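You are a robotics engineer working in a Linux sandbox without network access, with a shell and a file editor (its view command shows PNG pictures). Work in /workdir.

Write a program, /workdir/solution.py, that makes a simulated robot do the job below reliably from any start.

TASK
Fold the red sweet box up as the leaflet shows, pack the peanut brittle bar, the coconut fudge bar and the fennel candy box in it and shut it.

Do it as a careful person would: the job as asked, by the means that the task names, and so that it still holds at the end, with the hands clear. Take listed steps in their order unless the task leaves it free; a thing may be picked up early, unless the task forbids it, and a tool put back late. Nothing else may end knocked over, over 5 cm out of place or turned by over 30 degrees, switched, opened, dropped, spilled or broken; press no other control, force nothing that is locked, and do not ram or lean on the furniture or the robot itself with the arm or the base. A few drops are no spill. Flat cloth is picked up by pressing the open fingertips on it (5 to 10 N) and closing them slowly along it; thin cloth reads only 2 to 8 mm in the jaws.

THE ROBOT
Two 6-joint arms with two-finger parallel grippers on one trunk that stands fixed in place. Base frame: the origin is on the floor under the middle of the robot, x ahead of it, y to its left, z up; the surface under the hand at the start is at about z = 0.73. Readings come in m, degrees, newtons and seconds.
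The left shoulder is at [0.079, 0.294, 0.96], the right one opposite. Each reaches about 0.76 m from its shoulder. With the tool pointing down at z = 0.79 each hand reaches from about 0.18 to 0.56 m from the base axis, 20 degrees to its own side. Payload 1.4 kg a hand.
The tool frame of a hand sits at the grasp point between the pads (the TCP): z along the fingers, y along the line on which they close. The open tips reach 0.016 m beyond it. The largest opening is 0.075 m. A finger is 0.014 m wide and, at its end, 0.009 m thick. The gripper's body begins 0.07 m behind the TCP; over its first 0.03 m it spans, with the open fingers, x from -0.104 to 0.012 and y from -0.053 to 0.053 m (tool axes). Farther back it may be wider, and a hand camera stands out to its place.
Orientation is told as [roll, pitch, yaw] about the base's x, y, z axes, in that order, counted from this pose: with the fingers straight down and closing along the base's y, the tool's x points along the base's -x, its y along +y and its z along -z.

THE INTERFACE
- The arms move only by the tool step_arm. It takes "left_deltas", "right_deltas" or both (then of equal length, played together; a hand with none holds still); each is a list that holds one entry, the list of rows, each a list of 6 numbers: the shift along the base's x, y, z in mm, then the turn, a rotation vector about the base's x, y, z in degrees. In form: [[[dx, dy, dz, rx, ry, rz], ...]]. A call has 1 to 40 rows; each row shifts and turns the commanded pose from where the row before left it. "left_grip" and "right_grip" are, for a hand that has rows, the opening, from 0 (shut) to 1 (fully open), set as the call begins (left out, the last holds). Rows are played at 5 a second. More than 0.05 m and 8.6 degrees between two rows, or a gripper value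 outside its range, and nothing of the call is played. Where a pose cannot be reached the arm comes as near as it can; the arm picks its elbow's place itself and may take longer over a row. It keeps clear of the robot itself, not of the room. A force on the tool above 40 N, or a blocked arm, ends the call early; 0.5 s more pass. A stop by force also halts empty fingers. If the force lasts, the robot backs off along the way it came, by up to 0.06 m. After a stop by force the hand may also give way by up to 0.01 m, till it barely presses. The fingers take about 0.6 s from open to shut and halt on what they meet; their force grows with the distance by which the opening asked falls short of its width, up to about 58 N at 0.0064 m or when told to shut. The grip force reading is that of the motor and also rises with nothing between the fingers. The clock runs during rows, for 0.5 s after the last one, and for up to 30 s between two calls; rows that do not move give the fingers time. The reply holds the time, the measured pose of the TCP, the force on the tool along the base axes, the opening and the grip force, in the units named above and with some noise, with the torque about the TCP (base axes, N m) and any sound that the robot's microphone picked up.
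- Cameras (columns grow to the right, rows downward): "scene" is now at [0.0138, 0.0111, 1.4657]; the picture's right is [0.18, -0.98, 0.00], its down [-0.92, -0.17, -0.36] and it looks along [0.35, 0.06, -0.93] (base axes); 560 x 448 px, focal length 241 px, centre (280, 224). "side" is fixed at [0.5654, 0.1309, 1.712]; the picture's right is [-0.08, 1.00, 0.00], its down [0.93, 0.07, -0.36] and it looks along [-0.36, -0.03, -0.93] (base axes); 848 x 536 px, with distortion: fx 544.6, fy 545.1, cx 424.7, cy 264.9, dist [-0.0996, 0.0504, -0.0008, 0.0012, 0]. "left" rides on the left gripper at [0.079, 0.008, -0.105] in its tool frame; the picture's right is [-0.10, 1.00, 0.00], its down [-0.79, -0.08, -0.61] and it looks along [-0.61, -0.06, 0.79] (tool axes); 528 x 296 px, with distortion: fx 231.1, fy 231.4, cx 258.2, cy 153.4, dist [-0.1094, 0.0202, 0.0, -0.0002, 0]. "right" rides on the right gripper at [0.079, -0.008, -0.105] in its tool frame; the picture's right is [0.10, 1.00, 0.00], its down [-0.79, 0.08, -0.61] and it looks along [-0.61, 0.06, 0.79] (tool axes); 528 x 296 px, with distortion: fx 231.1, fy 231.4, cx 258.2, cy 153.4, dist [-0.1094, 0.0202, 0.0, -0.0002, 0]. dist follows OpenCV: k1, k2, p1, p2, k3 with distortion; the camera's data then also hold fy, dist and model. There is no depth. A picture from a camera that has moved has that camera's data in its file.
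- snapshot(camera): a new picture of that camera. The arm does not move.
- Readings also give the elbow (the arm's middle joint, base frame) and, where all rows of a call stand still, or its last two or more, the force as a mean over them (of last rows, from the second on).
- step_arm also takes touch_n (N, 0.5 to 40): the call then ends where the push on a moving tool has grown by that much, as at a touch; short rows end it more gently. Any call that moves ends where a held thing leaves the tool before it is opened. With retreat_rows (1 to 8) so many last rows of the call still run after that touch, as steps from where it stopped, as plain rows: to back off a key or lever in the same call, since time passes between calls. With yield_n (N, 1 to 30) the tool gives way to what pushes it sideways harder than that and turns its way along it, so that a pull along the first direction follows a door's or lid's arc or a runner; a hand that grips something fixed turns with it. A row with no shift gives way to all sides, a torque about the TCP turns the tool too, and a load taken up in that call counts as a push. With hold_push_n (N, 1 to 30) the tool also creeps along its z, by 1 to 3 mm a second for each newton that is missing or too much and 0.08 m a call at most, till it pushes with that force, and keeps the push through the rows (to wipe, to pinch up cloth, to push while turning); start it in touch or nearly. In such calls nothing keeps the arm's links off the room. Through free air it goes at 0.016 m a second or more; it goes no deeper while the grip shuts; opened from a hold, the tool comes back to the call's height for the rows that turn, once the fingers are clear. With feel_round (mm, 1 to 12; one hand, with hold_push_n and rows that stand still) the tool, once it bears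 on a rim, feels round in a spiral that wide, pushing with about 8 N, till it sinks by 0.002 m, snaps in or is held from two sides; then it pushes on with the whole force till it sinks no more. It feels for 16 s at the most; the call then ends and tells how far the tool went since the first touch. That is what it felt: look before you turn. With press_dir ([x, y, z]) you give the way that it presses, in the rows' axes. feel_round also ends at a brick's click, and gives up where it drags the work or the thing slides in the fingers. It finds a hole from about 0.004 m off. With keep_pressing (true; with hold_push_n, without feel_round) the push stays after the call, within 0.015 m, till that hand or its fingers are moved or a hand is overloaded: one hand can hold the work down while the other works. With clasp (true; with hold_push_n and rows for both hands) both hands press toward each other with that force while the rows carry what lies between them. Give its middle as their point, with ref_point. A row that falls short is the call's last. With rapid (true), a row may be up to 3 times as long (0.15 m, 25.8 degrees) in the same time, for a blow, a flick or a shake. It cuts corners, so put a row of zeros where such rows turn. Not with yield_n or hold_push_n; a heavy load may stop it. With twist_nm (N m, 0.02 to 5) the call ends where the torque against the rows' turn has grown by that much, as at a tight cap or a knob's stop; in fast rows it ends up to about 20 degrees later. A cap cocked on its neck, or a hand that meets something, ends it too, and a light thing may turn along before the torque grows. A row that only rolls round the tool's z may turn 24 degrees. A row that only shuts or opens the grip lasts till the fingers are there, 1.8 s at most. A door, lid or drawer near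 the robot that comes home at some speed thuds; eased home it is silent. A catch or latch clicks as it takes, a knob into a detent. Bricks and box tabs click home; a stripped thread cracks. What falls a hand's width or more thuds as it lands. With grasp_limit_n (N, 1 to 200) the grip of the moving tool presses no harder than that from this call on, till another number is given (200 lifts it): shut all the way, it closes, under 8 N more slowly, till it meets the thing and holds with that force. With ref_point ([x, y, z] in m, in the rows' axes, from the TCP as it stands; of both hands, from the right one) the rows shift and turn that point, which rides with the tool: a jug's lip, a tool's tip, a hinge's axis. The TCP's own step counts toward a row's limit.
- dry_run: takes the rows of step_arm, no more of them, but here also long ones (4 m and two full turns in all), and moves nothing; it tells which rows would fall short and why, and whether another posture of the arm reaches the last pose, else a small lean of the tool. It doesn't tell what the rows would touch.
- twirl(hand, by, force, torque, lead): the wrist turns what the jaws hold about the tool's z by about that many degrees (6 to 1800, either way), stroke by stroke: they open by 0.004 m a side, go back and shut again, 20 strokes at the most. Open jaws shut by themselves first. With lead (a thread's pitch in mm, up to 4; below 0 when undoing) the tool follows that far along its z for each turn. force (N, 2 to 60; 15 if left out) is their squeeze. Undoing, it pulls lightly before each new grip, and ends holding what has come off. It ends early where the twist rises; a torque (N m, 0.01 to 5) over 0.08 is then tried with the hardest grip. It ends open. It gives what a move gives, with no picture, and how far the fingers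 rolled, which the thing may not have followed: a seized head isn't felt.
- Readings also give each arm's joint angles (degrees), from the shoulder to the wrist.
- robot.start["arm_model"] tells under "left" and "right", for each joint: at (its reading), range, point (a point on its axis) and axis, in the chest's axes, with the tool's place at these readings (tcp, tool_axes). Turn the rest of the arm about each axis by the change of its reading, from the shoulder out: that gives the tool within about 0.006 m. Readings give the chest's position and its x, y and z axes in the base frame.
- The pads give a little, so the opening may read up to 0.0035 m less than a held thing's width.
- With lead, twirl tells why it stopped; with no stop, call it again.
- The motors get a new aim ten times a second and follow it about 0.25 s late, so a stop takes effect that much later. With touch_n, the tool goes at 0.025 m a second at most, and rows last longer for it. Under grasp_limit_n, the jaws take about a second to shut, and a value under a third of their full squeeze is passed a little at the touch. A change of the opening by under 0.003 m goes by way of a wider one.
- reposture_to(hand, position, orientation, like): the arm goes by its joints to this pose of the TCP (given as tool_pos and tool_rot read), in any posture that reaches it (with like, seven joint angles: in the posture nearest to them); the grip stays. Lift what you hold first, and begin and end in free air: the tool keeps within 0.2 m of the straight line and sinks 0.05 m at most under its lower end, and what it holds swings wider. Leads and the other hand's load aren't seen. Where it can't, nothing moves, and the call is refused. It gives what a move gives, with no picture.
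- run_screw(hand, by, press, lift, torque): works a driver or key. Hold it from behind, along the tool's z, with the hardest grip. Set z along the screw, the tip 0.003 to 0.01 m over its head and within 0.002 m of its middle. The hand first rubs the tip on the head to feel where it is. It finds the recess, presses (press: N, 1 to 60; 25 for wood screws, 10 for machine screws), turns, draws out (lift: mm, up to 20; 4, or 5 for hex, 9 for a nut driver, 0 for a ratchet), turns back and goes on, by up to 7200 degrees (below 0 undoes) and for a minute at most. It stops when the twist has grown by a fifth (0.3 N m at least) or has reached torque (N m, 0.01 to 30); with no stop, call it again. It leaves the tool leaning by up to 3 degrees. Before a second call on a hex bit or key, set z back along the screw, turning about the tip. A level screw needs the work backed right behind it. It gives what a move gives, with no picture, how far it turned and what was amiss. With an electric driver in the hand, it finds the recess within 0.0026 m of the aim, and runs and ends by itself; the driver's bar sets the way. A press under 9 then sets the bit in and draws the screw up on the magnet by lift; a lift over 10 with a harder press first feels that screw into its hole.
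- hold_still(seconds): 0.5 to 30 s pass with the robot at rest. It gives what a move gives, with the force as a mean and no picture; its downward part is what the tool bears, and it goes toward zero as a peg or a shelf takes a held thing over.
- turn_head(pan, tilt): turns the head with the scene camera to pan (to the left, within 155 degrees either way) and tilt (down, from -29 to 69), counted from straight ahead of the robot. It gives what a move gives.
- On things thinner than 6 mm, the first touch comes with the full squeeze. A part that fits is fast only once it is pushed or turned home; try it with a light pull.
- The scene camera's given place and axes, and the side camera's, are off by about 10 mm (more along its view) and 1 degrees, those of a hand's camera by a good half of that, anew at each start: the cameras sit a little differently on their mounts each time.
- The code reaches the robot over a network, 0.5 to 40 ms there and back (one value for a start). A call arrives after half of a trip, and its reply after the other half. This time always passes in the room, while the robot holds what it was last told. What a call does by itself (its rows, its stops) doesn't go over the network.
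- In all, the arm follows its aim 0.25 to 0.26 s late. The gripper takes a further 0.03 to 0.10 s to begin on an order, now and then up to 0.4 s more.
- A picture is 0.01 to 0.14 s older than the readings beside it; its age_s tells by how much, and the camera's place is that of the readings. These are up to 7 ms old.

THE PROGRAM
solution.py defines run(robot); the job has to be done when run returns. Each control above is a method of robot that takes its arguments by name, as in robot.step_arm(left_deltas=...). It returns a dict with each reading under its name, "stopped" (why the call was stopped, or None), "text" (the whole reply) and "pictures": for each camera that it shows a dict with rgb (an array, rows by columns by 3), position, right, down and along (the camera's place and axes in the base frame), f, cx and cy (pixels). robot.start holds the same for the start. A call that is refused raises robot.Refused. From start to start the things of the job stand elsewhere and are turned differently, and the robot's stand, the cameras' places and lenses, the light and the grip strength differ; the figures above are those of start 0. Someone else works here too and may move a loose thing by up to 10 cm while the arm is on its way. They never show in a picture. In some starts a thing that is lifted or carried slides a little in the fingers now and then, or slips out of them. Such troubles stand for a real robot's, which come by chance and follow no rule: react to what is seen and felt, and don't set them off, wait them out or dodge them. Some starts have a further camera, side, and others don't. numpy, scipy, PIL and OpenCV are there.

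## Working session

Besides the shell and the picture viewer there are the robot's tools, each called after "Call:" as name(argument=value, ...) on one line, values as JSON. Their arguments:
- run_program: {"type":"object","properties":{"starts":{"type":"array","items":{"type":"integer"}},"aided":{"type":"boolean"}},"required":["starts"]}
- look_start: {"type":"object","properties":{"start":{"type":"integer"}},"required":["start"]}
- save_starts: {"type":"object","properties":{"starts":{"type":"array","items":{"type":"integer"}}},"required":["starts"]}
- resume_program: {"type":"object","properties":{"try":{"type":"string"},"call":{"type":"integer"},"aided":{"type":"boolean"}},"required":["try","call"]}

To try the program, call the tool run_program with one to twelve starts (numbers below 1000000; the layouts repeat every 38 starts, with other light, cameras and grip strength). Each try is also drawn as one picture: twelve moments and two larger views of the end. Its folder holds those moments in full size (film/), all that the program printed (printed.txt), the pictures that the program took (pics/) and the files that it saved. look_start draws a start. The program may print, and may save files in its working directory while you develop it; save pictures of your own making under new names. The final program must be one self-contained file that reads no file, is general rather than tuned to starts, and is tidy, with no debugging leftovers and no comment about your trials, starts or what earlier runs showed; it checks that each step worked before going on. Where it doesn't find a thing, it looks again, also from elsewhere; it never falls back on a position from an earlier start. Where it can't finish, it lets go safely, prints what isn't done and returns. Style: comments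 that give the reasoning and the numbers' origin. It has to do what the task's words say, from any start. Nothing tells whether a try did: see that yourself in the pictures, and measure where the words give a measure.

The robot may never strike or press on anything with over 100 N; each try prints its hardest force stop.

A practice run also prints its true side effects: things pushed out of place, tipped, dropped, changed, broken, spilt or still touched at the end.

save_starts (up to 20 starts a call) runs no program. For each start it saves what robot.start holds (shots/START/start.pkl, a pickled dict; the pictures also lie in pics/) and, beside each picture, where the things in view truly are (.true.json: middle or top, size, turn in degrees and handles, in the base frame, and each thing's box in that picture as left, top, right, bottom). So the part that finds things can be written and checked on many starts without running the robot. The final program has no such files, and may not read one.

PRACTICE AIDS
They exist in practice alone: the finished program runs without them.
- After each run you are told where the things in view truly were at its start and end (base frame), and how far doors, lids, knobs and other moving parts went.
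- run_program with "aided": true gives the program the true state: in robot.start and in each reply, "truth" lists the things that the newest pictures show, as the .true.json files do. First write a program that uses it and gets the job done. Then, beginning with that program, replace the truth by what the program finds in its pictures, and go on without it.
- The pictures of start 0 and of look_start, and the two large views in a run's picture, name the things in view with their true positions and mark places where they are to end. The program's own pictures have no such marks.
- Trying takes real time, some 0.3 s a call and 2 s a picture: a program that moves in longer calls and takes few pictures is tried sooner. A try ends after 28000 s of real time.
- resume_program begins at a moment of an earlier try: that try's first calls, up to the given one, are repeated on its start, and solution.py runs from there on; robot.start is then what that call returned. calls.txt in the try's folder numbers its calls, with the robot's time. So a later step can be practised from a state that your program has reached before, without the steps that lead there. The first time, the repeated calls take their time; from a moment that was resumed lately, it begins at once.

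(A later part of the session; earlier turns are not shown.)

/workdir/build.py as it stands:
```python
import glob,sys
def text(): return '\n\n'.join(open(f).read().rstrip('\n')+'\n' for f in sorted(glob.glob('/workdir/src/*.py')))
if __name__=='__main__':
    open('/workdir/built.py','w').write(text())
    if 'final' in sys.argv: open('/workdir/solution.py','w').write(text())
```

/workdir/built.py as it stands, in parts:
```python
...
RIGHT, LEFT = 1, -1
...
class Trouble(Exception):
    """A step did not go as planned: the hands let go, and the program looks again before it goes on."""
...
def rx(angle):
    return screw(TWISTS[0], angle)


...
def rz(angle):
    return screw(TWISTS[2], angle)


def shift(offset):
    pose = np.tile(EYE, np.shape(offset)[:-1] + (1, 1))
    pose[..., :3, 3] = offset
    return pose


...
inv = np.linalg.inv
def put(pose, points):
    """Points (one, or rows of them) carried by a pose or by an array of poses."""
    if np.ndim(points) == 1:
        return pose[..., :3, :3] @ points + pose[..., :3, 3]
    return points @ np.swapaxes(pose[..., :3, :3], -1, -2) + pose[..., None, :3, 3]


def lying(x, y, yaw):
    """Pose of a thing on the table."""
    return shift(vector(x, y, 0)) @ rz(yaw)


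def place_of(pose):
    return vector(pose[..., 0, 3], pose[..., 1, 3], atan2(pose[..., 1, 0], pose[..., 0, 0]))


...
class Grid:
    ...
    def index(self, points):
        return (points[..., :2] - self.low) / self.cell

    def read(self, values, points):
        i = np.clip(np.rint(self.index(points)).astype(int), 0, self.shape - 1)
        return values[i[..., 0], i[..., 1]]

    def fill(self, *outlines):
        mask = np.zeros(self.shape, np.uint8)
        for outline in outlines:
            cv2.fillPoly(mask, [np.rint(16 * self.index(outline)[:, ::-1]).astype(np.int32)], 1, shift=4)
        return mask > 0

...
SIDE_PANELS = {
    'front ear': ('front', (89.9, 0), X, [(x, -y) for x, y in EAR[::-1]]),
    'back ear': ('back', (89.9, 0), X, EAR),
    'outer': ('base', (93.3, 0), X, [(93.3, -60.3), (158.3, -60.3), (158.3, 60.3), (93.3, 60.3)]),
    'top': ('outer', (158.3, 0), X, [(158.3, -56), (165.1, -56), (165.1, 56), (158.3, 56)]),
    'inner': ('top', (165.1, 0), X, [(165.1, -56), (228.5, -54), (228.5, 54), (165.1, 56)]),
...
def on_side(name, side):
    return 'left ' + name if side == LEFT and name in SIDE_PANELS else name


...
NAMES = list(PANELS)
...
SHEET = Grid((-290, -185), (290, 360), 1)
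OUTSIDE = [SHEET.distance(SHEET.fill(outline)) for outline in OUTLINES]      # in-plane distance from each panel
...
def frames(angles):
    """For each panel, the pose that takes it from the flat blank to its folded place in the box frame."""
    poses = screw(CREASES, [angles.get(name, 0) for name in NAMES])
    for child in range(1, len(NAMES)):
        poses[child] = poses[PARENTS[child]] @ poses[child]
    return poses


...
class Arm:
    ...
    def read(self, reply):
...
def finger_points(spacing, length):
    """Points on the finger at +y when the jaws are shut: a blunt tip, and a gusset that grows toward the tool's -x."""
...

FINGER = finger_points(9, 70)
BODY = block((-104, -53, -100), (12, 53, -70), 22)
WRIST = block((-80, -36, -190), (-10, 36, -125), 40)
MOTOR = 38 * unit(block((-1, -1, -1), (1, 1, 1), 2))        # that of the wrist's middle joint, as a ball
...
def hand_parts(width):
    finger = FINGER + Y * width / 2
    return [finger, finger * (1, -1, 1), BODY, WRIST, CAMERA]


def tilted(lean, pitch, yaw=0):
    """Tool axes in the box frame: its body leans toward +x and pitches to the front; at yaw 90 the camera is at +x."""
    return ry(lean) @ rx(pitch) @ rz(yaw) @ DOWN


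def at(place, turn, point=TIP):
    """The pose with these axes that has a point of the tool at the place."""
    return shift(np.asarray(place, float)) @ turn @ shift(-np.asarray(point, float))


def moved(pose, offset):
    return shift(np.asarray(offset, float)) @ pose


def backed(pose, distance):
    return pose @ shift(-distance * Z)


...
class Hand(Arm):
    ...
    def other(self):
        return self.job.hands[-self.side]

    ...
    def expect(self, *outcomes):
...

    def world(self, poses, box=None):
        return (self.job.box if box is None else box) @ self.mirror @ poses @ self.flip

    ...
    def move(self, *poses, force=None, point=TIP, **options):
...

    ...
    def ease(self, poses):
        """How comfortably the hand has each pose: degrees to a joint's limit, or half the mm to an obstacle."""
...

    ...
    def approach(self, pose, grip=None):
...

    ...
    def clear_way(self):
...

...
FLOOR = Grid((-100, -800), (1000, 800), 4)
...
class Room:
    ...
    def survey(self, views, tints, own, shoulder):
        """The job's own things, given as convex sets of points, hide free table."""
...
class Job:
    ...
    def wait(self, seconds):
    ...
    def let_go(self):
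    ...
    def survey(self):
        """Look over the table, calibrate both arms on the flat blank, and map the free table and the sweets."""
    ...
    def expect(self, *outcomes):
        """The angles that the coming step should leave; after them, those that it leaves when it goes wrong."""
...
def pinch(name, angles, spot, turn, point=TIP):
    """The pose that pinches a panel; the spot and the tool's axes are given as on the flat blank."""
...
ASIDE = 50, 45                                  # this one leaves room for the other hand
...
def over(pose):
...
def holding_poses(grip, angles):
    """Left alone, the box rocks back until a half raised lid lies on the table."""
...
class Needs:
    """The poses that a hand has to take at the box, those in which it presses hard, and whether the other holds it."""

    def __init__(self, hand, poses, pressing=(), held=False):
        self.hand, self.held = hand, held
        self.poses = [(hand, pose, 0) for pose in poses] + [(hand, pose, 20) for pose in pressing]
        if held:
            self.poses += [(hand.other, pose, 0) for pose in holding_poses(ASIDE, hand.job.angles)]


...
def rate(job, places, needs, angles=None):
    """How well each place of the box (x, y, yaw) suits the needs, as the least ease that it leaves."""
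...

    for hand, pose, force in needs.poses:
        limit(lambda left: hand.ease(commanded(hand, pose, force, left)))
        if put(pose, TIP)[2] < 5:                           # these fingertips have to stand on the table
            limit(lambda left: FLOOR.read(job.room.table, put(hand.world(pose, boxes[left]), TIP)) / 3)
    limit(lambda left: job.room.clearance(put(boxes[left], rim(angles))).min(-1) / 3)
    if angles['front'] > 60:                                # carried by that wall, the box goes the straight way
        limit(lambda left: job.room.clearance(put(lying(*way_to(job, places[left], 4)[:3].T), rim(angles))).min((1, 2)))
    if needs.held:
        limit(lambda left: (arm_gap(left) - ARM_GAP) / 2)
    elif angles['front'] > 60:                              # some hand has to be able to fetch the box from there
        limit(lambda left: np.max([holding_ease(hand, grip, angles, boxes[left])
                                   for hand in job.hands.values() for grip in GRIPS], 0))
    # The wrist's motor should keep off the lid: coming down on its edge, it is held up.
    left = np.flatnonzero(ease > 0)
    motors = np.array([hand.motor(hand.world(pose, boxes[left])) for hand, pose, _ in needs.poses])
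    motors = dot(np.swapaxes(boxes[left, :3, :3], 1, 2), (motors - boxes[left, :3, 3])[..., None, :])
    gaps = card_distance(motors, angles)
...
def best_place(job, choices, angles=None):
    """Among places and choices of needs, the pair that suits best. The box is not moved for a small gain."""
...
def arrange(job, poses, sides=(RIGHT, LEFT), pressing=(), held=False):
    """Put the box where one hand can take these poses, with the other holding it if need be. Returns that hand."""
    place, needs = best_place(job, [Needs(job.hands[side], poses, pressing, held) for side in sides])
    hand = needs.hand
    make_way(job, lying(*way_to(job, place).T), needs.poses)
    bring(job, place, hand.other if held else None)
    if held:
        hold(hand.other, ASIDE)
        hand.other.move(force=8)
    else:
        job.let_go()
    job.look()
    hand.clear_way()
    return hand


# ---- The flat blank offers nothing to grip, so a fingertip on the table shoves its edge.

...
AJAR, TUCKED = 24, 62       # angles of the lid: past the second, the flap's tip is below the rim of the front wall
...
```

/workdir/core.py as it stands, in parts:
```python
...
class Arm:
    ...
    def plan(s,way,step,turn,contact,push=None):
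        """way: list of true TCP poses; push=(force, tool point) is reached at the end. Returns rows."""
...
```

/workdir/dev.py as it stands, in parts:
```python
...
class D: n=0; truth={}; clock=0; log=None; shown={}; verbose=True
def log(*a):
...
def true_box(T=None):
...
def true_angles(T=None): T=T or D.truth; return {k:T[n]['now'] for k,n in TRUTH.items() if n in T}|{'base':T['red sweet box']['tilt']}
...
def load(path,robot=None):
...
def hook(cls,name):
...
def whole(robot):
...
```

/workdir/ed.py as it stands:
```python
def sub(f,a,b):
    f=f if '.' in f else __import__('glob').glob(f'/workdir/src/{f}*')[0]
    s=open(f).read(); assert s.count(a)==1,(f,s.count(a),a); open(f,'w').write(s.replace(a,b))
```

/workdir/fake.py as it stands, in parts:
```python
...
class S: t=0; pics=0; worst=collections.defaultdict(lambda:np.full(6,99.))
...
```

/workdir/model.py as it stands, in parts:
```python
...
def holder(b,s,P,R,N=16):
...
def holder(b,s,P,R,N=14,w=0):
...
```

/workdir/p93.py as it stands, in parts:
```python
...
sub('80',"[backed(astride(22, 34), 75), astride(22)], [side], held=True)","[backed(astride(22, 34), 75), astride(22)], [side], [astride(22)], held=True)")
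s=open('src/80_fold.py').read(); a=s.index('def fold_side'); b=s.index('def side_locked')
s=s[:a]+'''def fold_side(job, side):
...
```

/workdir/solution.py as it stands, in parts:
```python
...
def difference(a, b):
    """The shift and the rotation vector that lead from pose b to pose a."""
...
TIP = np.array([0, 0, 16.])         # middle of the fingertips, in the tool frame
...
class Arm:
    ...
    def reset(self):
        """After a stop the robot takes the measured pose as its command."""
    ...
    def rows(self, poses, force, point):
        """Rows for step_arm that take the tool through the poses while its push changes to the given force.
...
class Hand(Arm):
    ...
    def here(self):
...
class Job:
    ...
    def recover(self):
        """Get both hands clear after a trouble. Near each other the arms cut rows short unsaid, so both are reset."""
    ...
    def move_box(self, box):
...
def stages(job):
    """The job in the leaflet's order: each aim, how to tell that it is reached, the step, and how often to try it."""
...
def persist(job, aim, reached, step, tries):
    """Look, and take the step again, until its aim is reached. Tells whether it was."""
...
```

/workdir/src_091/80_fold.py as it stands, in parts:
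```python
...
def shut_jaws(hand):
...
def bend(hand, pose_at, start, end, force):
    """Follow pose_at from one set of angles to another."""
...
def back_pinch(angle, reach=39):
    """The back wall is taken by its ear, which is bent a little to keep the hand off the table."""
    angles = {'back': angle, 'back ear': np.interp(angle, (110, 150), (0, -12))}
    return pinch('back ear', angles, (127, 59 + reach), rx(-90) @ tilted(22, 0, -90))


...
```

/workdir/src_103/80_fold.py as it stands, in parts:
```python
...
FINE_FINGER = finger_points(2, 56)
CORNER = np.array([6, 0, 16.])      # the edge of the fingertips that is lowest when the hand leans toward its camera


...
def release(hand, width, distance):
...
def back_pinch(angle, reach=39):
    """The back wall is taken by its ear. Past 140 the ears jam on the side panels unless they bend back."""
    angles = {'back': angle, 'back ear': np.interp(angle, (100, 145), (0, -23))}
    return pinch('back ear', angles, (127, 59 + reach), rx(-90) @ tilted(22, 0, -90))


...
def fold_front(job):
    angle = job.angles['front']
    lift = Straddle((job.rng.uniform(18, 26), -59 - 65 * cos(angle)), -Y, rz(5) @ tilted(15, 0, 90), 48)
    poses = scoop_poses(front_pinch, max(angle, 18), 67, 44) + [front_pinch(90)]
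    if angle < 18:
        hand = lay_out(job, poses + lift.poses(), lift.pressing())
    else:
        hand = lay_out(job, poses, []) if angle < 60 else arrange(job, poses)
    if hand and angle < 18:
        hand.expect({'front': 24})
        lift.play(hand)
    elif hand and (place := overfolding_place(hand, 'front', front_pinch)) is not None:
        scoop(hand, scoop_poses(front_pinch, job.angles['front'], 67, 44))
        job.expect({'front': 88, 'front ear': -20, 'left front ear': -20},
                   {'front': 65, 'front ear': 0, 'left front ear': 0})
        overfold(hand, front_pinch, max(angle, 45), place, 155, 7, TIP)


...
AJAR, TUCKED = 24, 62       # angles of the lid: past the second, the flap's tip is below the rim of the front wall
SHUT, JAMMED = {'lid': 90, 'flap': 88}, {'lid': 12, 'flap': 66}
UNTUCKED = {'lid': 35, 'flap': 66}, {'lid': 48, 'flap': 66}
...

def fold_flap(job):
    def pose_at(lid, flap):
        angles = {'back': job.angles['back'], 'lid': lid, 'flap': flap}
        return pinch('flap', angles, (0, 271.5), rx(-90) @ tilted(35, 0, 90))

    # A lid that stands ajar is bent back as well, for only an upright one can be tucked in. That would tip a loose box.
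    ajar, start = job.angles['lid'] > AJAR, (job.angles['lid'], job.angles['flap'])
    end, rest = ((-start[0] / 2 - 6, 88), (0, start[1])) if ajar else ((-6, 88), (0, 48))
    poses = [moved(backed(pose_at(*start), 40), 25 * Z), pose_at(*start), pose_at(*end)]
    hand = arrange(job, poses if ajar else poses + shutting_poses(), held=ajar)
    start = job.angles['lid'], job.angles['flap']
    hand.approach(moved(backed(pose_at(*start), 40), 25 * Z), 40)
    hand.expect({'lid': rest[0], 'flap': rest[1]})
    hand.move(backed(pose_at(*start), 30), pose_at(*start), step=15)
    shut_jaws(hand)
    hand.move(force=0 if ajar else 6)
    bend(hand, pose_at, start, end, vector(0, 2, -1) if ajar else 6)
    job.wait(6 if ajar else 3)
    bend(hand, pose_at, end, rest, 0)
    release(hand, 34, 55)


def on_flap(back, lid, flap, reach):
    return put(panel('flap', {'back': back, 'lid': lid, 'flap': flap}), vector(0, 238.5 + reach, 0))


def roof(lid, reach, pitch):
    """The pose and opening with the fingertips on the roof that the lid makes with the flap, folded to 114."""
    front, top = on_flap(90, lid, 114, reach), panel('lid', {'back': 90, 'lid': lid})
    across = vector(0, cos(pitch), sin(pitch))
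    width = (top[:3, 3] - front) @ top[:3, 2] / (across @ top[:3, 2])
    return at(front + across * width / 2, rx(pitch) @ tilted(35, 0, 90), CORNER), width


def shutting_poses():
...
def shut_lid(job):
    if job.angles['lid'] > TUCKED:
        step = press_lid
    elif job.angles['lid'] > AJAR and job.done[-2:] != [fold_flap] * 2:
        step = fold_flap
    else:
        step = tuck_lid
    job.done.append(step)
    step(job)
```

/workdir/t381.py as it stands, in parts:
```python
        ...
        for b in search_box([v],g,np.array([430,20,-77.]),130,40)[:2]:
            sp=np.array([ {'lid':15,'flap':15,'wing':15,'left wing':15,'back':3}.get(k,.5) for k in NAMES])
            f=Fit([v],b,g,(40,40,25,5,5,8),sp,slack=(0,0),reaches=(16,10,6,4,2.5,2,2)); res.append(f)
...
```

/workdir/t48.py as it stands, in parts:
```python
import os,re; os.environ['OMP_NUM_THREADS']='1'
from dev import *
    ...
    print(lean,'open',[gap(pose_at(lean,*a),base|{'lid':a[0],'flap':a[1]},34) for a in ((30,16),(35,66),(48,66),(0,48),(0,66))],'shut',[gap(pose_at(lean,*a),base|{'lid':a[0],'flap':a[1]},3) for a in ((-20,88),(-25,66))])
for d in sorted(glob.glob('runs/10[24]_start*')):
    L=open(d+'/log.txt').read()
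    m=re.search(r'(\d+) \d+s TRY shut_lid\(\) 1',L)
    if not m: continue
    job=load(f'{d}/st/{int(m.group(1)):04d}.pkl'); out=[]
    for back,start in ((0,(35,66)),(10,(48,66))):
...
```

```bash
cd /workdir; grep -n "Needs(" src/*.py; python3 - <<'E'
from ed import sub
sub('70','''    """The poses that a hand has to take at the box, those in which it presses hard, and whether the other holds it."""

    def __init__(self, hand, poses, pressing=(), held=False):
        self.hand, self.held = hand, held
        self.poses = [(hand, pose, 0) for pose in poses] + [(hand, pose, 20) for pose in pressing]
        if held:
            self.poses += [(hand.other, pose, 0) for pose in holding_poses(ASIDE, hand.job.angles)]
''','''    """The poses that a hand has to take at the box, those in which it presses hard, and those of a hand holding it."""

    def __init__(self, hand, poses, pressing=(), holding=()):
        self.hand, self.holding = hand, holding
        self.poses = [(hand, pose, 0) for pose in poses] + [(hand, pose, 20) for pose in pressing]
        self.poses += [(hand.other, pose, 0) for pose in holding]
''')
sub('70',"    if needs.held:\n","    if len(needs.holding):\n")
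sub('70',"""    place, needs = best_place(job, [Needs(job.hands[side], poses, pressing, held) for side in sides])
""","""    holding = holding_poses(ASIDE, job.angles) if held else ()
    place, needs = best_place(job, [Needs(job.hands[side], poses, pressing, holding) for side in sides])
""")
sub('70','''# ---- The flat blank offers nothing''','''def pin(job, poses):
    """A half shut lid leaves no room to grip the front wall, so shut fingertips press the box down by its corner,
    where it stands. Returns the other hand, which is to take the poses."""
    pins = [at((86, -56, 66), rz(-swing) @ tilted(58, 0, 90), CORNER) for swing in (10, 25, 40, 55)]
    choices = [Needs(hand, poses, holding=(over(pose), pose)) for hand in job.hands.values() for pose in pins]
    needs = max(choices, key=lambda needs: rate(job, place_of(job.box)[None], needs)[0])
    holder, (above, pose) = needs.hand.other, needs.holding
    job.let_go()
    holder.clear_way()
    holder.approach(above, 0)
    job.fresh, holder.holding = False, 'corner'
    holder.move(moved(pose, 9 * Z), step=12)
    holder.move(pose, force=8, point=CORNER, step=4)
    return needs.hand


# ---- The flat blank offers nothing''')
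sub('80','''CORNER = np.array([6, 0, 16.])      # the edge of the fingertips that is lowest when the hand leans toward its camera
''','')
sub('40','''FINGER = finger_points(9, 70)
''','''FINGER = finger_points(9, 70)
CORNER = np.array([6, 0, 16.])      # the edge of the fingertips that is lowest when the hand leans toward its camera
''')
s=open('src/80_fold.py').read()
a=s.index('def fold_flap(job):'); b=s.index('def on_flap(')
s=s[:a]+'''def fold_flap(job):
    """The jaws press the upright lid down as they bend the flap: friction with the table is all that holds the box."""
    def pose_at(lid, flap):
        angles = {'back': job.angles['back'], 'lid': lid, 'flap': flap}
        return pinch('flap', angles, (0, 271.5), rx(-90) @ tilted(35, 0, 90))

    if job.angles['lid'] > AJAR:
        return raise_lid(job)
    start, end, rest = (job.angles['lid'], job.angles['flap']), (-6, 88), (0, 48)
    poses = [moved(backed(pose_at(*start), 40), 25 * Z), pose_at(*start), pose_at(*end)]
    hand = arrange(job, poses + shutting_poses())
    start = job.angles['lid'], job.angles['flap']
    hand.approach(moved(backed(pose_at(*start), 40), 25 * Z), 40)
    hand.expect({'lid': 0, 'flap': 48}, BUCKLED)
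    hand.move(backed(pose_at(*start), 30), pose_at(*start), step=15)
    shut_jaws(hand)
    hand.move(force=6)
    bend(hand, pose_at, start, end, 6)
    job.wait(3)
    bend(hand, pose_at, end, rest, 0)
    release(hand, 34, 55)


'''+s[b:]
s=s.replace('''def roof(lid, reach, pitch):''','''def raise_lid(job):
    """Only an upright lid can be folded and tucked in, so one that stands ajar is pushed back by the flap's tip."""
    def pose_at(lid):
        tip = on_flap(job.angles['back'], lid, job.angles['flap'], 59)
        return at(tip - 18 * Z, tilted(35, 0, 90), CORNER - 9 * Y)

    start, end = job.angles['lid'], -30
    before = moved(pose_at(start), -14 * Y)
    above = moved(before, 55 * Z)
    hand = pin(job, [above, before, pose_at(end)])
    hand.approach(above, 0)
    hand.expect({'lid': 0, 'flap': job.angles['flap']})
    hand.move(before, step=12)
    bend(hand, pose_at, start, end, 0)
    job.wait(4)
    hand.move(above, step=12)
    job.let_go()


def roof(lid, reach, pitch):''')
s=s.replace("""job.done[-2:] != [fold_flap] * 2:
        step = fold_flap""","""job.done[-2:] != [raise_lid] * 2:
        step = raise_lid""")
s=s.replace("SHUT, JAMMED = {'lid': 90, 'flap': 88}, {'lid': 12, 'flap': 66}","SHUT, JAMMED, BUCKLED = {'lid': 90, 'flap': 88}, {'lid': 12, 'flap': 66}, {'lid': 28, 'flap': 20}")
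open('src/80_fold.py','w').write(s)
E
sed -n 378,390p src/80_fold.py; python3 build.py; cat > t49.py <<'E'
import os,re; os.environ['OMP_NUM_THREADS']='1'
from dev import *
base={'front':90,'back':90,'front ear':90,'back ear':90,'outer':90,'top':85,'inner':95,'wing':100}
base|={on_side(k,LEFT):v for k,v in base.items() if k in SIDE_PANELS}
def gap(pose,ang,width=0):
    pts=put(pose,np.vstack(hand_parts(width))); fr=frames(ang); d=[]
    for n in ('lid','flap','wing'):
        i=NAMES.index(n); flat=put(inv(fr[i]),pts); d.append(np.hypot(np.maximum(SHEET.read(OUTSIDE[i],flat),0),flat[:,2]-1.5).min()-1.5)
    return round(min(d))
PIN={s:at((86,-56,66),rz(-s)@tilted(58,0,90),CORNER) for s in (10,25,40,55)}
for s,p in PIN.items(): print(s,[[gap(q,base|{'lid':l,'flap':f}) for q in (p,moved(p,9*Z),over(p))] for l,f in ((20,20),(30,16),(35,66),(48,66),(58,60))],put(p,np.vstack(hand_parts(0)))[:,2].min())
for d in sorted(glob.glob('runs/10[24]_start*')):
    L=open(d+'/log.txt').read()
    m=re.search(r'(\d+) \d+s TRY shut_lid\(\) 1',L)
    if not m: continue
    job=load(f'{d}/st/{int(m.group(1)):04d}.pkl'); out=[]
    for back,start in ((60,(30,16)),(0,(35,66)),(10,(48,66))):
        place=place_of(job.box@shift(back*Y)); job.angles|={'lid':start[0],'flap':start[1]}
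        pose_at=lambda lid:at(on_flap(90,lid,start[1],59)-18*Z,tilted(35,0,90),CORNER-9*Y)
        before=moved(pose_at(start[0]),-14*Y); poses=[moved(before,55*Z),before,pose_at(-30)]
        res=[]
        for h in job.hands.values():
            own=h.ease(h.world(np.array(poses),lying(*place)))
            for k,p in PIN.items():
                n=Needs(h,poses,holding=(over(p),p))
                res.append((round(float(rate(job,place[None],n)[0])),h.name[0],k,*np.rint(own).astype(int).tolist(),round(float(h.other.ease(h.other.world(np.array([over(p),p]),lying(*place))).min()))))
        out.append(max(res,key=lambda r:r[0]))
    print(d[9:],' '.join(str(o).replace(' ','').replace("'",'') for o in out))
E
python3 t49.py
```

```text
src/70_place.py:219:    place, needs = best_place(job, [Needs(job.hands[side], poses, pressing, held) for side in sides])
src/70_place.py:334:    choices = [Needs(hand, poses, pressing) for hand in job.hands.values()]
src/80_fold.py:119:    job, needs = hand.job, Needs(hand, [grip(angle) for angle in (90, 120, 156)], [grip(156)])
    return side in job.locked


# ---- steps 6 and 7: wings, flap and lid

AJAR, TUCKED = 24, 62       # angles of the lid: past the second, the flap's tip is below the rim of the front wall
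SHUT, JAMMED, BUCKLED = {'lid': 90, 'flap': 88}, {'lid': 12, 'flap': 66}, {'lid': 28, 'flap': 20}
UNTUCKED = {'lid': 35, 'flap': 66}, {'lid': 48, 'flap': 66}


def fold_wing(job, side):
    """One finger sweeps the wing round from behind; the jaws then squeeze it flat on the lid."""
    def turn():
10 [[31, 31, 57], [24, 21, 50], [20, 17, 48], [11, 8, 40], [7, 6, 37]] 44.8733720592015
25 [[36, 34, 62], [26, 23, 53], [22, 20, 51], [11, 9, 37], [7, 6, 33]] 44.8733720592015
40 [[39, 37, 66], [28, 26, 56], [24, 21, 49], [7, 8, 33], [5, 5, 27]] 44.8733720592015
55 [[42, 39, 69], [30, 27, 57], [20, 17, 47], [5, 5, 28], [3, 4, 21]] 44.8733720592015
start13 (-21,l,10,31,36,-21,33) (12,r,10,42,38,17,17) (12,r,10,42,32,14,19)
start15 (1,r,10,35,40,1,33) (12,r,10,46,28,30,19) (12,r,10,33,20,28,21)
start19 (-19,r,10,32,37,-19,35) (12,r,10,46,38,26,23) (12,r,10,42,30,24,25)
start20 (-8,r,10,32,38,-8,32) (12,r,10,43,26,28,21) (12,r,10,30,19,26,24)
start25 (2,r,10,34,40,2,27) (12,r,10,37,18,30,13) (10,r,10,23,10,29,15)
start27 (-25,l,10,30,36,-25,35) (12,r,10,40,44,12,20) (12,l,10,47,36,22,36)
start29 (-11,r,10,31,36,-11,30) (12,r,10,43,48,26,30) (12,r,10,46,46,25,30)
start31 (12,r,10,42,48,26,31) (12,r,10,45,29,41,31) (12,r,10,33,20,40,31)
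start32 (-1,r,10,35,40,-1,33) (12,r,10,49,31,30,19) (12,r,10,37,22,28,21)
start36 (-35,r,10,29,35,-35,38) (12,r,10,44,44,22,23) (12,r,10,47,37,20,26)
start37 (-29,l,10,30,36,-29,35) (12,l,10,45,49,24,36) (12,l,10,48,42,22,36)
start381 (-33,l,10,28,34,-33,34) (12,l,10,43,47,22,34) (12,l,10,46,50,20,34)
```

```bash
cd /workdir; python3 - <<'E'
from ed import sub
sub('80',"""        tip = on_flap(job.angles['back'], lid, job.angles['flap'], 59)
        return at(tip - 18 * Z, tilted(35, 0, 90), CORNER - 9 * Y)
""","""        tip = on_flap(job.angles['back'], lid, job.angles['flap'], 59)
        pitch = np.clip(.6 * (70 - lid - job.angles['flap']), 0, 45)        # the steeper the flap, the longer the reach
        return at(tip - 18 * Z, rx(pitch) @ tilted(35, 0, 90), CORNER - 9 * Y)
""")
sub('t49.py',"tilted(35,0,90),CORNER-9*Y","rx(np.clip(.6*(70-lid-start[1]),0,45))@tilted(35,0,90),CORNER-9*Y")
E
python3 build.py; python3 t49.py | tail -12
cat > exp.py <<'E'
"""Experiments resumed at the flap step."""
from dev import *
D.most=8; D.until=1e9
def flap_pose(job):
    return lambda lid,flap: pinch('flap',{'back':job.angles['back'],'lid':lid,'flap':flap},(0,271.5),rx(-90)@tilted(35,0,90))
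def boot(robot):
    job=load('/workdir/runs/104_start381/st/0860.pkl',robot); D.G=job.G; D.n=0
    for h in job.hands.values(): h.holding=None; h.reset()
    job.wait(.5)
    job.move_box(D.G@true_box()); job.angles|=true_angles()
    h=job.hands[LEFT]; p=flap_pose(job)(job.angles['lid'],job.angles['flap'])
    print('box',place_of(job.box),{k:round(job.angles[k],1) for k in ('base','back','lid','flap')},'hand off',difference(h.here(),p),'w',h.width)
    h.rows(h.world(p)[None],np.zeros(3),TIP); h.rows(h.world(p)[None],-6*Z,TIP)
    return job,h
def tell(job,tag):
    a=true_angles(); print(tag,place_of(D.G@true_box()),{k:round(a[k],1) for k in ('base','lid','flap','wing','left wing') if k in a},put(job.hands[LEFT].here(),np.zeros(3)))
def finish(job):
    for st in list(B.stages(job))[-2:]:
        ok=B.persist(job,*st); tell(job,st[0])
        if not ok: break
    job.recover(); print(' '.join(D.report))
def original(robot):
    job,h=boot(robot); pose_at=flap_pose(job); start=job.angles['lid'],job.angles['flap']
    h.expect({'lid':0,'flap':48},BUCKLED)
    bend(h,pose_at,start,(-6,88),6); tell(job,'bent'); job.wait(3); tell(job,'held')
    bend(h,pose_at,(-6,88),(0,48),0); tell(job,'back'); release(h,34,55); tell(job,'released')
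    finish(job)
E
printf "import sys; sys.path.insert(0,'/workdir')\nfrom exp import *\nrun=main(original)\n" > solution.py; cat ff.sh
```

```text
start13 (12,r,10,34,40,33,31) (12,r,10,42,38,33,17) (12,r,10,42,32,32,19)
start15 (12,r,10,42,47,43,33) (12,r,10,46,28,42,19) (12,r,10,33,20,41,21)
start19 (11,r,10,39,44,40,35) (12,r,10,46,38,39,23) (12,r,10,42,30,38,25)
start20 (12,r,10,39,44,40,32) (12,r,10,43,26,39,21) (12,r,10,30,19,38,24)
start25 (12,r,10,42,47,43,27) (12,r,10,37,18,42,13) (10,r,10,23,10,41,15)
start27 (12,r,10,32,38,30,34) (12,r,10,40,44,31,20) (12,r,10,43,39,29,22)
start29 (12,r,10,37,42,39,30) (12,r,10,43,48,38,30) (12,r,10,46,46,37,30)
start31 (12,r,10,47,46,48,31) (12,r,10,45,29,49,31) (12,r,10,33,20,49,31)
start32 (12,r,10,42,47,43,33) (12,r,10,49,31,42,19) (12,r,10,37,22,41,21)
start36 (12,r,10,37,43,37,38) (12,r,10,44,44,37,23) (12,r,10,47,37,36,26)
start37 (12,r,10,28,34,26,35) (12,r,10,36,40,26,21) (12,r,10,39,43,25,24)
start381 (12,r,10,21,27,14,36) (12,r,10,30,34,16,22) (12,r,10,33,37,13,24)
#!/bin/bash
# ff.sh run starts... : fake runs, two at a time
r=$1; shift
printf "%s\n" "$@" | xargs -P2 -I{} sh -c "OMP_NUM_THREADS=1 timeout 400 python3 fake.py runs/${r}_start{} $FF > f{}.txt 2>&1"
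for s in "$@"; do echo "== $s"; cat f$s.txt | sed -E 's/ +/ /g; s/\.[0-9]+//g; s/\. / /g; s/\.\]/]/g; s/ True sim.*//' | tr '\n' ';' | sed -E 's/fold in the //g; s/ place //g; s/ brittle bar| fudge bar| candy box//g'; echo; done
```

```bash
cd /workdir; grep -n "\-a" fake.py | head; time FF=-a ./ff.sh 102 13 27 | cut -c1-1500
```

```text
76:    if '-a' in sys.argv and what=='shut the lid': job.angles|={'lid':35,'flap':66}; print('AJARTEST')
== 13
 shoved to [ 422 -146 -16];[ 390 -120 -48] right [12];raise the front wall;[ 390 -120 -36] right [12];[300 -40 -12] right [6]; moved coconut [500 460 -60]; moved fennel [260 480 0];[315 -40 24] right [12];raise the back wall;[330 -40 12] right [12];back ears;[329 -40 12] right [12];front ears;[345 -40 6] left [12];back ears;[345 -40 0] left [12];front ears;[345 -40 -12] left [12];[344 -40 -11] left [12];[345 -40 0] left [12];[375 -40 0] left [12];lock the side walls;[405 20 0] right [12];[404 20 0] right [12];[404 20 0] right [12];lock the side walls;[390 20 24] left [12]; moved peanut [386 18 -66];pack the peanut;[389 20 23] left [12]; moved coconut [386 18 -66];pack the coconut;[389 20 23] left [12]; moved fennel [386 18 -66];pack the fennel;[375 20 6] right [12];lid's wings;[374 20 6 ] left [12];lid's wings;[374 20 6 ] left [12];fold the tuck flap;AJARTEST;[374 20 6 ] left [12];shut the lid;
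== 27
[ 405 -120 -54] right [12];raise the front wall;[ 405 -140 -42] right [12];[345 40 18] left [5]; moved peanut [520 440 150]; moved coconut [340 440 180];[360 40 -12] left [12];raise the back wall;[359 39 -12 ] right [8];back ears;[375 40 -6] right [12];front ears;[374 39 -6] left [9]; moved fennel [520 340 -30];back ears;[374 39 -6] left [12];front ears;[374 39 -6] left [11];[374 39 -6] left [12];[375 40 12] left [12];[420 40 12] left [12];lock the side walls;[419 40 12] right [12];[419 40 12] right [12];[419 40 12] right [12];lock the side walls;[419 40 12] left [7]; moved peanut [415 39 102];pack the peanut;[419 40 12] left [7]; moved coconut [415 39 102];pack the coconut;[419 40 12] left [8]; moved fennel [415 39 -77];pack the fennel;[420 40 0] right [12];lid's wings;[420 40 6] left [12];lid's wings;[405 40 12] left [12];fold the tuck flap;AJARTEST;[404 40 12 ] left [12];shut the lid;
real	2m0.327s
user	3m46.430s
sys	0m2.944s
```

Call:
resume_program(try="103_start381", call=924, aided=true)

```text
start 381: the program ran to its end; ended at 1678 s after 1 calls; force stops 2, the hardest at 40 N; side effects: sb fudge was dropped, not set down; picture: runs/105_start381/film.png
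truly, at the start (base frame, m): red sweet box middle [0.456, -0.069, 0.731], turned -76.0 degrees; peanut brittle bar middle [0.261, 0.199, 0.738], turned -105.0 degrees; red sweet box inside top [0.46, -0.068, 0.733], turned -76.0 degrees; coconut fudge bar middle [0.339, 0.389, 0.738], turned -101.0 degrees; fennel candy box middle [0.439, 0.285, 0.739], turned -140.0 degrees; red sweet box front wall middle [0.368, -0.092, 0.731], turned to 0.0 degrees (shut 90.0, open 0.0); red sweet box left front ear middle [0.34, 0.021, 0.731], turned to -0.0 degrees (shut 90.0, open 0.0); red sweet box left outer wall middle [0.425, 0.053, 0.731], turned to -0.0 degrees (shut 90.0, open 0.0); red sweet box right front ear middle [0.398, -0.204, 0.731], turned to -0.0 degrees (shut 90.0, open 0.0); red sweet box left wall top middle [0.416, 0.088, 0.731], turned to 0.0 degrees (shut 90.0, open 0.0); red sweet box left inner wall middle [0.407, 0.122, 0.731], turned to 0.0 degrees (shut 90.0, open 0.0); red sweet box right outer wall middle [0.487, -0.191, 0.731], turned to -0.0 degrees (shut 90.0, open 0.0); red sweet box back wall middle [0.545, -0.047, 0.731], turned to -0.0 degrees (shut 90.0, open 0.0); red sweet box left back ear middle [0.515, 0.066, 0.731], turned to 0.0 degrees (shut 90.0, open 0.0); red sweet box right wall top middle [0.496, -0.226, 0.731], turned to 0.0 degrees (shut 90.0, open 0.0); red sweet box right inner wall middle [0.505, -0.26, 0.731], turned to 0.0 degrees (shut 90.0, open 0.0)
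truly, at the end (base frame, m): red sweet box middle [0.43, 0.007, 0.732], turned -116.0 degrees; peanut brittle bar middle [0.393, 0.087, 0.743], turned 121.0 degrees; red sweet box inside top [0.434, 0.006, 0.733], turned -116.0 degrees; coconut fudge bar middle [0.38, 0.081, 0.759], turned 119.0 degrees; fennel candy box middle [0.395, 0.442, 0.739], turned 151.0 degrees; pointed lamp finial middle [0.315, -0.435, 0.762], turned -90.0 degrees; short lamp stem middle [0.43, -0.435, 0.777], turned -90.0 degrees; red sweet box right inner wall middle [0.344, -0.17, 0.732], turned to 0.0 degrees (shut 90.0, open 0.0); red sweet box left front ear middle [0.4, 0.151, 0.733], turned to 0.0 degrees (shut 90.0, open 0.0); lamp foot middle [0.335, -0.575, 0.773], turned -90.0 degrees; red sweet box right wall top middle [0.359, -0.138, 0.732], turned to 0.5 degrees (shut 90.0, open 0.0); long lamp stem middle [0.515, -0.495, 0.79], turned -90.0 degrees; red sweet box left inner wall middle [0.517, 0.185, 0.732], turned to -0.0 degrees (shut 90.0, open 0.0); red sweet box left wall top middle [0.501, 0.153, 0.732], turned to -0.0 degrees (shut 90.0, open 0.0); red sweet box right outer wall middle [0.375, -0.106, 0.732], turned to 0.0 degrees (shut 90.0, open 0.0); red sweet box right back ear middle [0.46, -0.137, 0.732], turned to 0.2 degrees (shut 90.0, open 0.0)
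truly, parts that move: red sweet box front wall turns from 90 (shut) to 0 (open) degrees: 0 at the start, 0 to 16.6 on the way, 2.8 at the end; red sweet box left front ear turns from 90 (shut) to 0 (open) degrees: -0 at the start, -0.1 to -0 on the way, 0 at the end; red sweet box left outer wall turns from 90 (shut) to 0 (open) degrees: -0 at the start, -0.1 to 0.2 on the way, 0.2 at the end; red sweet box right front ear turns from 90 (shut) to 0 (open) degrees: -0 at the start, -0 to 0.6 on the way, 0.5 at the end; red sweet box left wall top turns from 90 (shut) to 0 (open) degrees: 0 at the start, 0 to 0 on the way, -0 at the end; red sweet box left inner wall turns from 90 (shut) to 0 (open) degrees: 0 at the start, 0 to 0 on the way, -0 at the end; red sweet box right outer wall turns from 90 (shut) to 0 (open) degrees: -0 at the start, -0.1 to 0.8 on the way, 0 at the end; red sweet box back wall turns from 90 (shut) to 0 (open) degrees: -0 at the start, -0.6 to 0.1 on the way, -0.2 at the end
box [ 436.3    8.4 -115.5] {'base': 0, 'back': 90.7, 'lid': -1.4, 'flap': 0.7} hand off [ 293.9 -342.8    3.8  -39.4   -8.3 -135.5] w 0.0
EXC 1 OutOfReach('the left arm cannot reach') File "/workdir/built.py", line 427, in rows
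calls 1 clock 1678 real 1 cpu 3
```

```bash
cd /workdir; for d in runs/102_start* runs/103_start*; do s=${d##*start}; echo -n "$((s%38)):$(tail -1 $d/calls.txt | cut -d' ' -f2 | cut -d. -f1) "; done; echo
python3 - <<'E'
from ed import sub
sub('80',"""    hand = arrange(job, poses + shutting_poses())
    start =""","""    hand = arrange(job, poses + shutting_poses())
    if fold_flap in job.done:                               # friction was not enough
        hand = pin(job, poses)
    job.done.append(fold_flap)
    start =""")
sub('80',"""    bend(hand, pose_at, end, rest, 0)
    release(hand, 34, 55)
""","""    bend(hand, pose_at, end, rest, 0)
    release(hand, 34, 55)
    job.let_go()
""")
sub('80',"start, end = job.angles['lid'], -30","start, end = job.angles['lid'], BACK")
sub('80',"AJAR, TUCKED = 24, 62 ","BACK = -30\nAJAR, TUCKED = 24, 62 ")
sub('90',"partial(fold_flap, job), 6","partial(fold_flap, job), 8")
E
python3 build.py; grep -n "job.done" src/*.py
cat > exp.py <<'E'
"""Whole runs with a fault injected at the flap or the lid."""
from dev import *
D.most=14; D.until=2500; D.tries|={'fold_flap':7}; D.fault=None; D.last=None; D.verbose=True
PLAN={}
def caller(names):
    f=sys._getframe(2)
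    while f:
        if f.f_code.co_name in names: return f.f_code.co_name
        if f.f_code.co_name not in ('<lambda>','_','g'): return None
        f=f.f_back
_bend,_roof=B.bend,B.roof
def bend_(hand,pose_at,start,end,force,*a):
    if D.fault and D.fault[0]=='lift' and sys._getframe(1).f_code.co_name=='fold_flap':
        force=D.fault[1]; D.fault=D.more; D.more=None; log('INJECT lift',force); hand.move(force=force)
    return _bend(hand,pose_at,start,end,force,*a)
def roof_(lid,reach,pitch):
    if sys._getframe(1).f_code.co_name=='tuck_lid':
        D.last=lid
        if D.fault and D.fault[0]=='wide' and lid>30:
            pose,width=_roof(lid,reach,pitch)
            if lid==66: D.fault=None
            D.wide=True; return moved(pose,-D.extra/2*Y),min(width+D.extra,75)
    return _roof(lid,reach,pitch)
B.bend,B.roof=bend_,roof_
@hook(Hand,'move')
def _(old,hand,*a,**k):
    r=old(hand,*a,**k)
    if D.fault and D.fault[0]=='abort' and D.last==D.fault[1]:
        D.fault=None; log('INJECT abort'); raise Trouble('injected')
    return r
@hook(Job,'look')
def _(old,job):
    if getattr(D,'wide',0) and D.fault and D.fault[0]=='wide': D.fault=None
    old(job)
def faulty(plan):
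    def f(robot):
        start=int(os.getcwd().split('start')[-1].split('/')[0]) if 'start' in os.getcwd() else None
        if start not in plan:
            key=tuple(np.round(robot.start['left_tool_pos'],3)); start=sorted(plan)[int(1000*sum(key))%len(plan)]
        D.fault,D.more,B.BACK,D.extra=plan[start]; print(start,plan[start]); whole(robot)
    return f
E
head -5 runs/104_start381/log.txt; ls runs/104_start381; grep -rn "getcwd" *.py | head -3; python3 - <<'E'
import pickle
s=pickle.load(open('/workdir/shots/0/start.pkl','rb')); print(s.keys())
E
```

```text
13:1651 15:1824 19:1804 20:1898 25:1916 27:1669 28:826 29:1720 31:2031 32:1652 36:1528 37:1875 0:1866 1:2216 3:1645 4:1655 7:1807 9:1686 12:1973 16:2048 18:1696 30:1650 33:2190 34:1817 
src/80_fold.py:358:    pulls = 0 if job.done[-1:] != [straighten_back] else 1 if job.done[-2:] != [straighten_back] * 2 else 2
src/80_fold.py:368:    job.done.append(step)
src/80_fold.py:373:    if side not in job.locked and rolled_up(job, side) and (tabs_clicked(job) or job.done[-2:] == [press_side] * 2):
src/80_fold.py:375:        job.clicks, job.done = 2 * len(job.locked), []
src/80_fold.py:431:    if fold_flap in job.done:                               # friction was not enough
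src/80_fold.py:433:    job.done.append(fold_flap)
src/80_fold.py:491:    side = RIGHT if job.done.count(tuck_lid) % 2 else LEFT          # where both hands can, they take turns
src/80_fold.py:551:    elif job.angles['lid'] > AJAR and job.done[-2:] != [raise_lid] * 2:
src/80_fold.py:555:    job.done.append(step)
0 0s STAGE survey()
0 0s TRY survey() 1
1 1s survey:1249 r w75.2 
3 3s survey:1249 l w75.0 
6 6s travel:702 r w75.2 
calls.txt
film
film.png
log.txt
looks
pics
printed.txt
solution.py
st
views
exp.py:37:        start=int(os.getcwd().split('start')[-1].split('/')[0]) if 'start' in os.getcwd() else None
dict_keys(['stopped', 'text', 'clock', 'left_tool_pos', 'left_tool_rot', 'left_force', 'left_torque', 'left_gripper_width', 'left_finger_force', 'left_joint angles', 'left_elbow', 'right_tool_pos', 'right_tool_rot', 'right_force', 'right_torque', 'right_gripper_width', 'right_finger_force', 'right_joint angles', 'right_elbow', 'chest position', 'chest axes', 'head pan, tilt', 'pictures', 'arm_model'])
```

```bash
cd /workdir; python3 - <<'E'
s=open('exp.py').read()
a=s.index('def faulty(')
s=s[:a]+'''PLANS=[(('lift',-1),None,-30,0),(('abort',56),None,-30,0),(('wide',0),None,-25,12),(('lift',0),None,-20,0),(('abort',56),None,-15,0),(('wide',0),None,-30,20),
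 (('lift',-2),None,-12,0),(('abort',46),None,-20,0),(('wide',0),None,-20,16),(('lift',1.5),('abort',56),-25,0),(('abort',66),None,-25,0),(('lift',-1),('abort',56),-20,0)]
def faulty(robot):
    for i in range(99):
        try: os.mkdir(f'/workdir/tickets/{i}'); break
        except FileExistsError: pass
        except OSError: i=int(time.time()*1000); break
    D.fault,D.more,B.BACK,D.extra=plan=PLANS[i%12]; print(i,plan); log('PLAN',plan); whole(robot)
'''
open('exp.py','w').write(s)
E
rm -rf tickets; mkdir tickets; chmod 777 tickets
printf "import sys; sys.path.insert(0,'/workdir')\nfrom exp import *\nrun=main(faulty)\n" > solution.py; sed -n 1,90p fake.py
```

```text
"""Kinematic smoke test: python3 fake.py survey_dir [x y dir]"""
import sys; sys.path.insert(0,'/workdir')
import built as B, pickle, glob, time, collections
from built import *
import dev
from dev import hook,D
D.verbose=False; dev.log=lambda *a:None; B.print=print; dev.save=lambda *a:None
np.set_printoptions(precision=0,suppress=True,linewidth=200)
job=dev.load(glob.glob(sys.argv[1]+'/st/*survey.pkl')[0]); G=job.box@inv(dev.true_box())
job.outcomes=[]; job.swept=FLOOR.fill(); job.moves=[]; job.awkward=[]; job.clicks=0; job.done=[]; job.fresh=True; job.locked=[]; job.packed=[]
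for n in SWEETS:
    if job.sweets[n] is None: job.sweets[n]=G@dev.true_sweet(n)
if len(sys.argv)>4: x,y,d=map(float,sys.argv[2:5]); job.box=lying(x,y,d-90)
v=pickle.load(open(sorted(glob.glob(sys.argv[1]+'/views/*.pkl'))[0],'rb'))
for h in job.hands.values(): h.low[2]=17; h.holding=None; h.listed=[0]*7; h.blind=v.border|shadow(h.mount,*hand_parts(OPEN)[:3])
import t35
_,views=t35.get(sys.argv[1]); job.room.survey(views,job.tints,[put(G@dev.true_box(),o) for o in OUTLINES]+[put(p,solid(n)) for n,p in job.sweets.items()],job.hands[LEFT].pivots[0])
if '088' in sys.argv[1]:
    job.room.free=np.maximum(job.room.free,FLOOR.distance(~FLOOR.fill(vector([150,620,620,150],[-300,-300,480,480],0))) if 0 else -FLOOR.distance(FLOOR.fill(vector([0,560,560,0],[-300,-300,480,480],0)))); job.room.table=np.maximum(job.room.table,-FLOOR.distance(FLOOR.fill(vector([170,560,560,170],[-300,-300,480,480],0))))
class S: t=0; pics=0; worst=collections.defaultdict(lambda:np.full(6,99.))
def who():
    f=sys._getframe(2); names=[]
    while f: names.append(f.f_code.co_name); f=f.f_back
    return [n for n in names if n not in ('move','go','_','<lambda>','call','approach','bend','<module>','persist')]
def call(job,control,**k):
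    if control=='hold_still': S.t+=k['seconds']
    if control=='step_arm':
        for h in job.hands.values():
            if h.name+'_deltas' in k:
                S.t+=.5+.2*len(k[h.name+'_deltas'][0]); h.joints=h.planned; h.reported=h.forward(h.joints)[0]; w=who()
                if h.name+'_grip' in k:
                    h.width=75*k[h.name+'_grip']
                    if h.width==0: h.width={'play':66,'shut_jaws':2.3,'hold':2.3,'transfer':42,'press_tabs':9}.get(w[0],0)
                c=h.clearances(h.joints[None],h.width)[0][0]; key=w[0]+' '+h.name[0]; S.worst[key]=(c[3]<-5 and print('        tight',key,put(h.aim,TIP),place_of(job.box)) or 0)+np.minimum(S.worst[key],np.r_[c,h.margin(h.joints)])
    if who()[0]=='press_tabs': job.clicks=2*len(job.locked)+2
    return {'stopped':None,'text':'','heard':'click'}
Job.call=call
def snap(h): S.pics+=1; return None
Hand.snap=snap
class F: pass
def track(job,views): f=F(); f.box=job.box; f.angles=job.angles; f.sound=True; f.doubt=np.zeros(23); return f
Job.track=track
Job.spot=lambda job,name: job.look_at(job.sweets[name][:3,3],job.free_hands())
B.find_sweet=lambda *a:[]
@hook(Job,'expect')
def _(old,job,a,*b):
    if a.get('back')==13: a['back']=20
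    if 92 in a.values(): a['back']=72
    old(job,a,*b)
def traced(name):
    f=getattr(B,name)
    def g(*a,**k):
        r=f(*a,**k)
        if name=='best_place': print('      place',r[0]+(0,0,90),r[1].hand.name,rate(job,r[0][None],r[1],*a[2:]).round(1))
        if name=='shove': print('      shoved to',place_of(job.box)+(0,0,90))
        if name=='transfer': print('      moved',a[0],place_of(a[3]))
        return r
    setattr(B,name,g)
for n in ('best_place','shove','transfer'): traced(n)
def _do(job,name,old=B.draw_out): old(job,name); job.sweets[name]=moved(job.sweets[name],45*unit(vector(400,.7*job.sweets[name][1,3],0)-job.sweets[name][:3,3])); print('drawn',name)
B.draw_out=_do
import traceback
@hook(Job,'recover')
def _(old,job):
    print('   at',[f'{f.name}:{f.lineno}' for f in traceback.extract_tb(sys.exc_info()[2])][1:]); S.t+=0; S.bad=getattr(S,'bad',0)+1
    if S.bad>1: sys.exit()
    old(job)
@hook(Hand,'travel')
def _(old,hand,pose,*a):
    try: return old(hand,pose,*a)
    except OutOfReach:
        goal=hand.solve(pose)[0]; print('from',hand.planned,'to',goal,hand.clearances(np.array([hand.planned,goal]),hand.width)[0].tolist() and '',put(inv(job.box)@hand.aim,TIP),put(inv(job.box)@pose,TIP))
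        if '-v' in sys.argv: print(hand.clearances(np.linspace(hand.planned,goal,12),hand.width)[0].T); dev.pickle.dump((dev.state(job),hand.side,pose),open('v/s.pkl','wb'))
        raise
for what,*rest in stages(job):
    if '-a' in sys.argv and what=='shut the lid': job.angles|={'lid':35,'flap':66}; print('AJARTEST')
    t=time.process_time(); ok=persist(job,what,*rest); print(what,ok,'sim',round(S.t),'pics',S.pics,'cpu',round(time.process_time()-t,1))
    if not ok or ('-s' in sys.argv and 'lock' in what) or '-f' in sys.argv: break
if '-w' in sys.argv:
    for k,v in S.worst.items(): print(k,v)
```

```bash
cd /workdir; python3 - <<'E'
s=open('fake.py').read()
s=s.replace("job=dev.load(glob.glob(sys.argv[1]+'/st/*survey.pkl')[0]); G=job.box@inv(dev.true_box())","import re,exp\nn=int(re.search(r'(\\d+) \\d+s TRY fold_flap',open(sys.argv[1]+'/log.txt').read()).group(1)); job=dev.load(sys.argv[1]+f'/st/{n:04d}.pkl')")
s=s.replace("job.outcomes=[]; job.swept=FLOOR.fill(); job.moves=[]; job.awkward=[]; job.clicks=0; job.done=[]; job.fresh=True; job.locked=[]; job.packed=[]\n","")
a=s.index("import t35"); b=s.index("class S:"); s=s[:a]+s[b:]
a=s.index("for what,*rest in stages(job):")
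s=s[:a]+'''exp.log=print; D.most=9; D.fault,D.more,D.extra=('lift',-1),('abort',56),0
@hook(Job,'look')
def _(old,job):
    if job.done==[B.fold_flap] and not getattr(S,'x',0): S.x=1; job.angles|={'lid':30,'flap':16}; job.move_box(job.box@shift(60*Y))
    if job.done[-1:]==[B.tuck_lid] and S.x==1: S.x=2; job.angles|={'lid':35,'flap':66}
    old(job)
for what,*rest in list(B.stages(job))[-2:]:
    ok=B.persist(job,what,*rest); print(what,ok,'sim',round(S.t),[f.__name__ for f in job.done])
for k,v in S.worst.items(): print(k,v)
'''
open('fake2.py','w').write(s)
E
(OMP_NUM_THREADS=1 python3 fake2.py runs/104_start381 > f1.txt 2>&1 &  OMP_NUM_THREADS=1 python3 fake2.py runs/102_start25 > f2.txt 2>&1; wait); cat f1.txt f2.txt
```

```text
      place [435.  60.  12.] left [12.]
INJECT lift -1
      place [465.  80.  24.] left [12.]
fold the tuck flap True sim 158 ['fold_flap', 'fold_flap']
      place [465.  80.  24.] left [12.]
INJECT abort
Trying to shut the lid: injected
   at ['counted:128', 'shut_lid:2632', 'tuck_lid:2584', '<lambda>:43', '_:29']
shut the lid True sim 181 ['fold_flap', 'fold_flap', 'tuck_lid']
travel l [78. 30. 60. 97. 99. 12.]
travel r [78. 14. 60. 97. 99.  9.]
hold r [41.  4. 60. 99. 99. 29.]
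shut_jaws r [41. -1. 60. 99. 99. 29.]
bend_ r [40. -1. 60. 72. 99. 12.]
carry r [40. -1. 60. 99. 99. 25.]
retreat r [41. -1. 60. 99. 99. 22.]
fold_flap l [99. -1. 60. 99. 99. 20.]
shut_jaws l [99.  5. 60. 99. 99. 20.]
bend_ l [99. -1. 60. 73. 99. 12.]
release l [99. 14. 60. 99. 99. 43.]
pin l [43. -1. 60. 99. 99. 39.]
raise_lid r [99. 60. 60. 99. 99. 19.]
retreat l [45. -1. 60. 99. 99. 36.]
pin r [43. -1. 60. 99. 99. 30.]
tuck_lid l [87. 17. 60. 99. 99. 34.]
      place [326. -26.  -0.] left [12.]
INJECT lift -1
      place [386. -27.  -0.] right [10.]
fold the tuck flap True sim 113 ['fold_flap', 'fold_flap']
      place [386. -27.  -0.] right [11.]
INJECT abort
Trying to shut the lid: injected
   at ['counted:128', 'shut_lid:2632', 'tuck_lid:2584', '<lambda>:43', '_:29']
shut the lid True sim 138 ['fold_flap', 'fold_flap', 'tuck_lid']
travel r [94. 31. 60. 29. 99. 21.]
travel l [78. 27. 60. 66. 99.  9.]
fold_flap l [99.  0. 60. 99. 99. 25.]
shut_jaws l [99.  9. 60. 99. 99. 25.]
bend_ l [99. -1. 60. 55. 99. 16.]
release l [99. 14. 60. 99. 99. 43.]
pin l [43. -1. 60. 93. 99. 28.]
raise_lid r [99. 60. 60. 99. 99. 40.]
bend_ r [99. -1. 60. 72. 99. 16.]
retreat l [45. -1. 60. 93. 99. 27.]
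fold_flap r [99. -1. 60. 99. 99. 30.]
shut_jaws r [99.  4. 60. 99. 99. 30.]
release r [99. 15. 60. 99. 99. 45.]
tuck_lid r [88. 12. 60. 99. 99. 34.]
retreat r [88. 14. 60. 99. 99. 46.]
```

```bash
cd /workdir; rm -rf tickets; mkdir tickets; chmod 777 tickets; cat solution.py
```

```text
import sys; sys.path.insert(0,'/workdir')
from exp import *
run=main(faulty)
```

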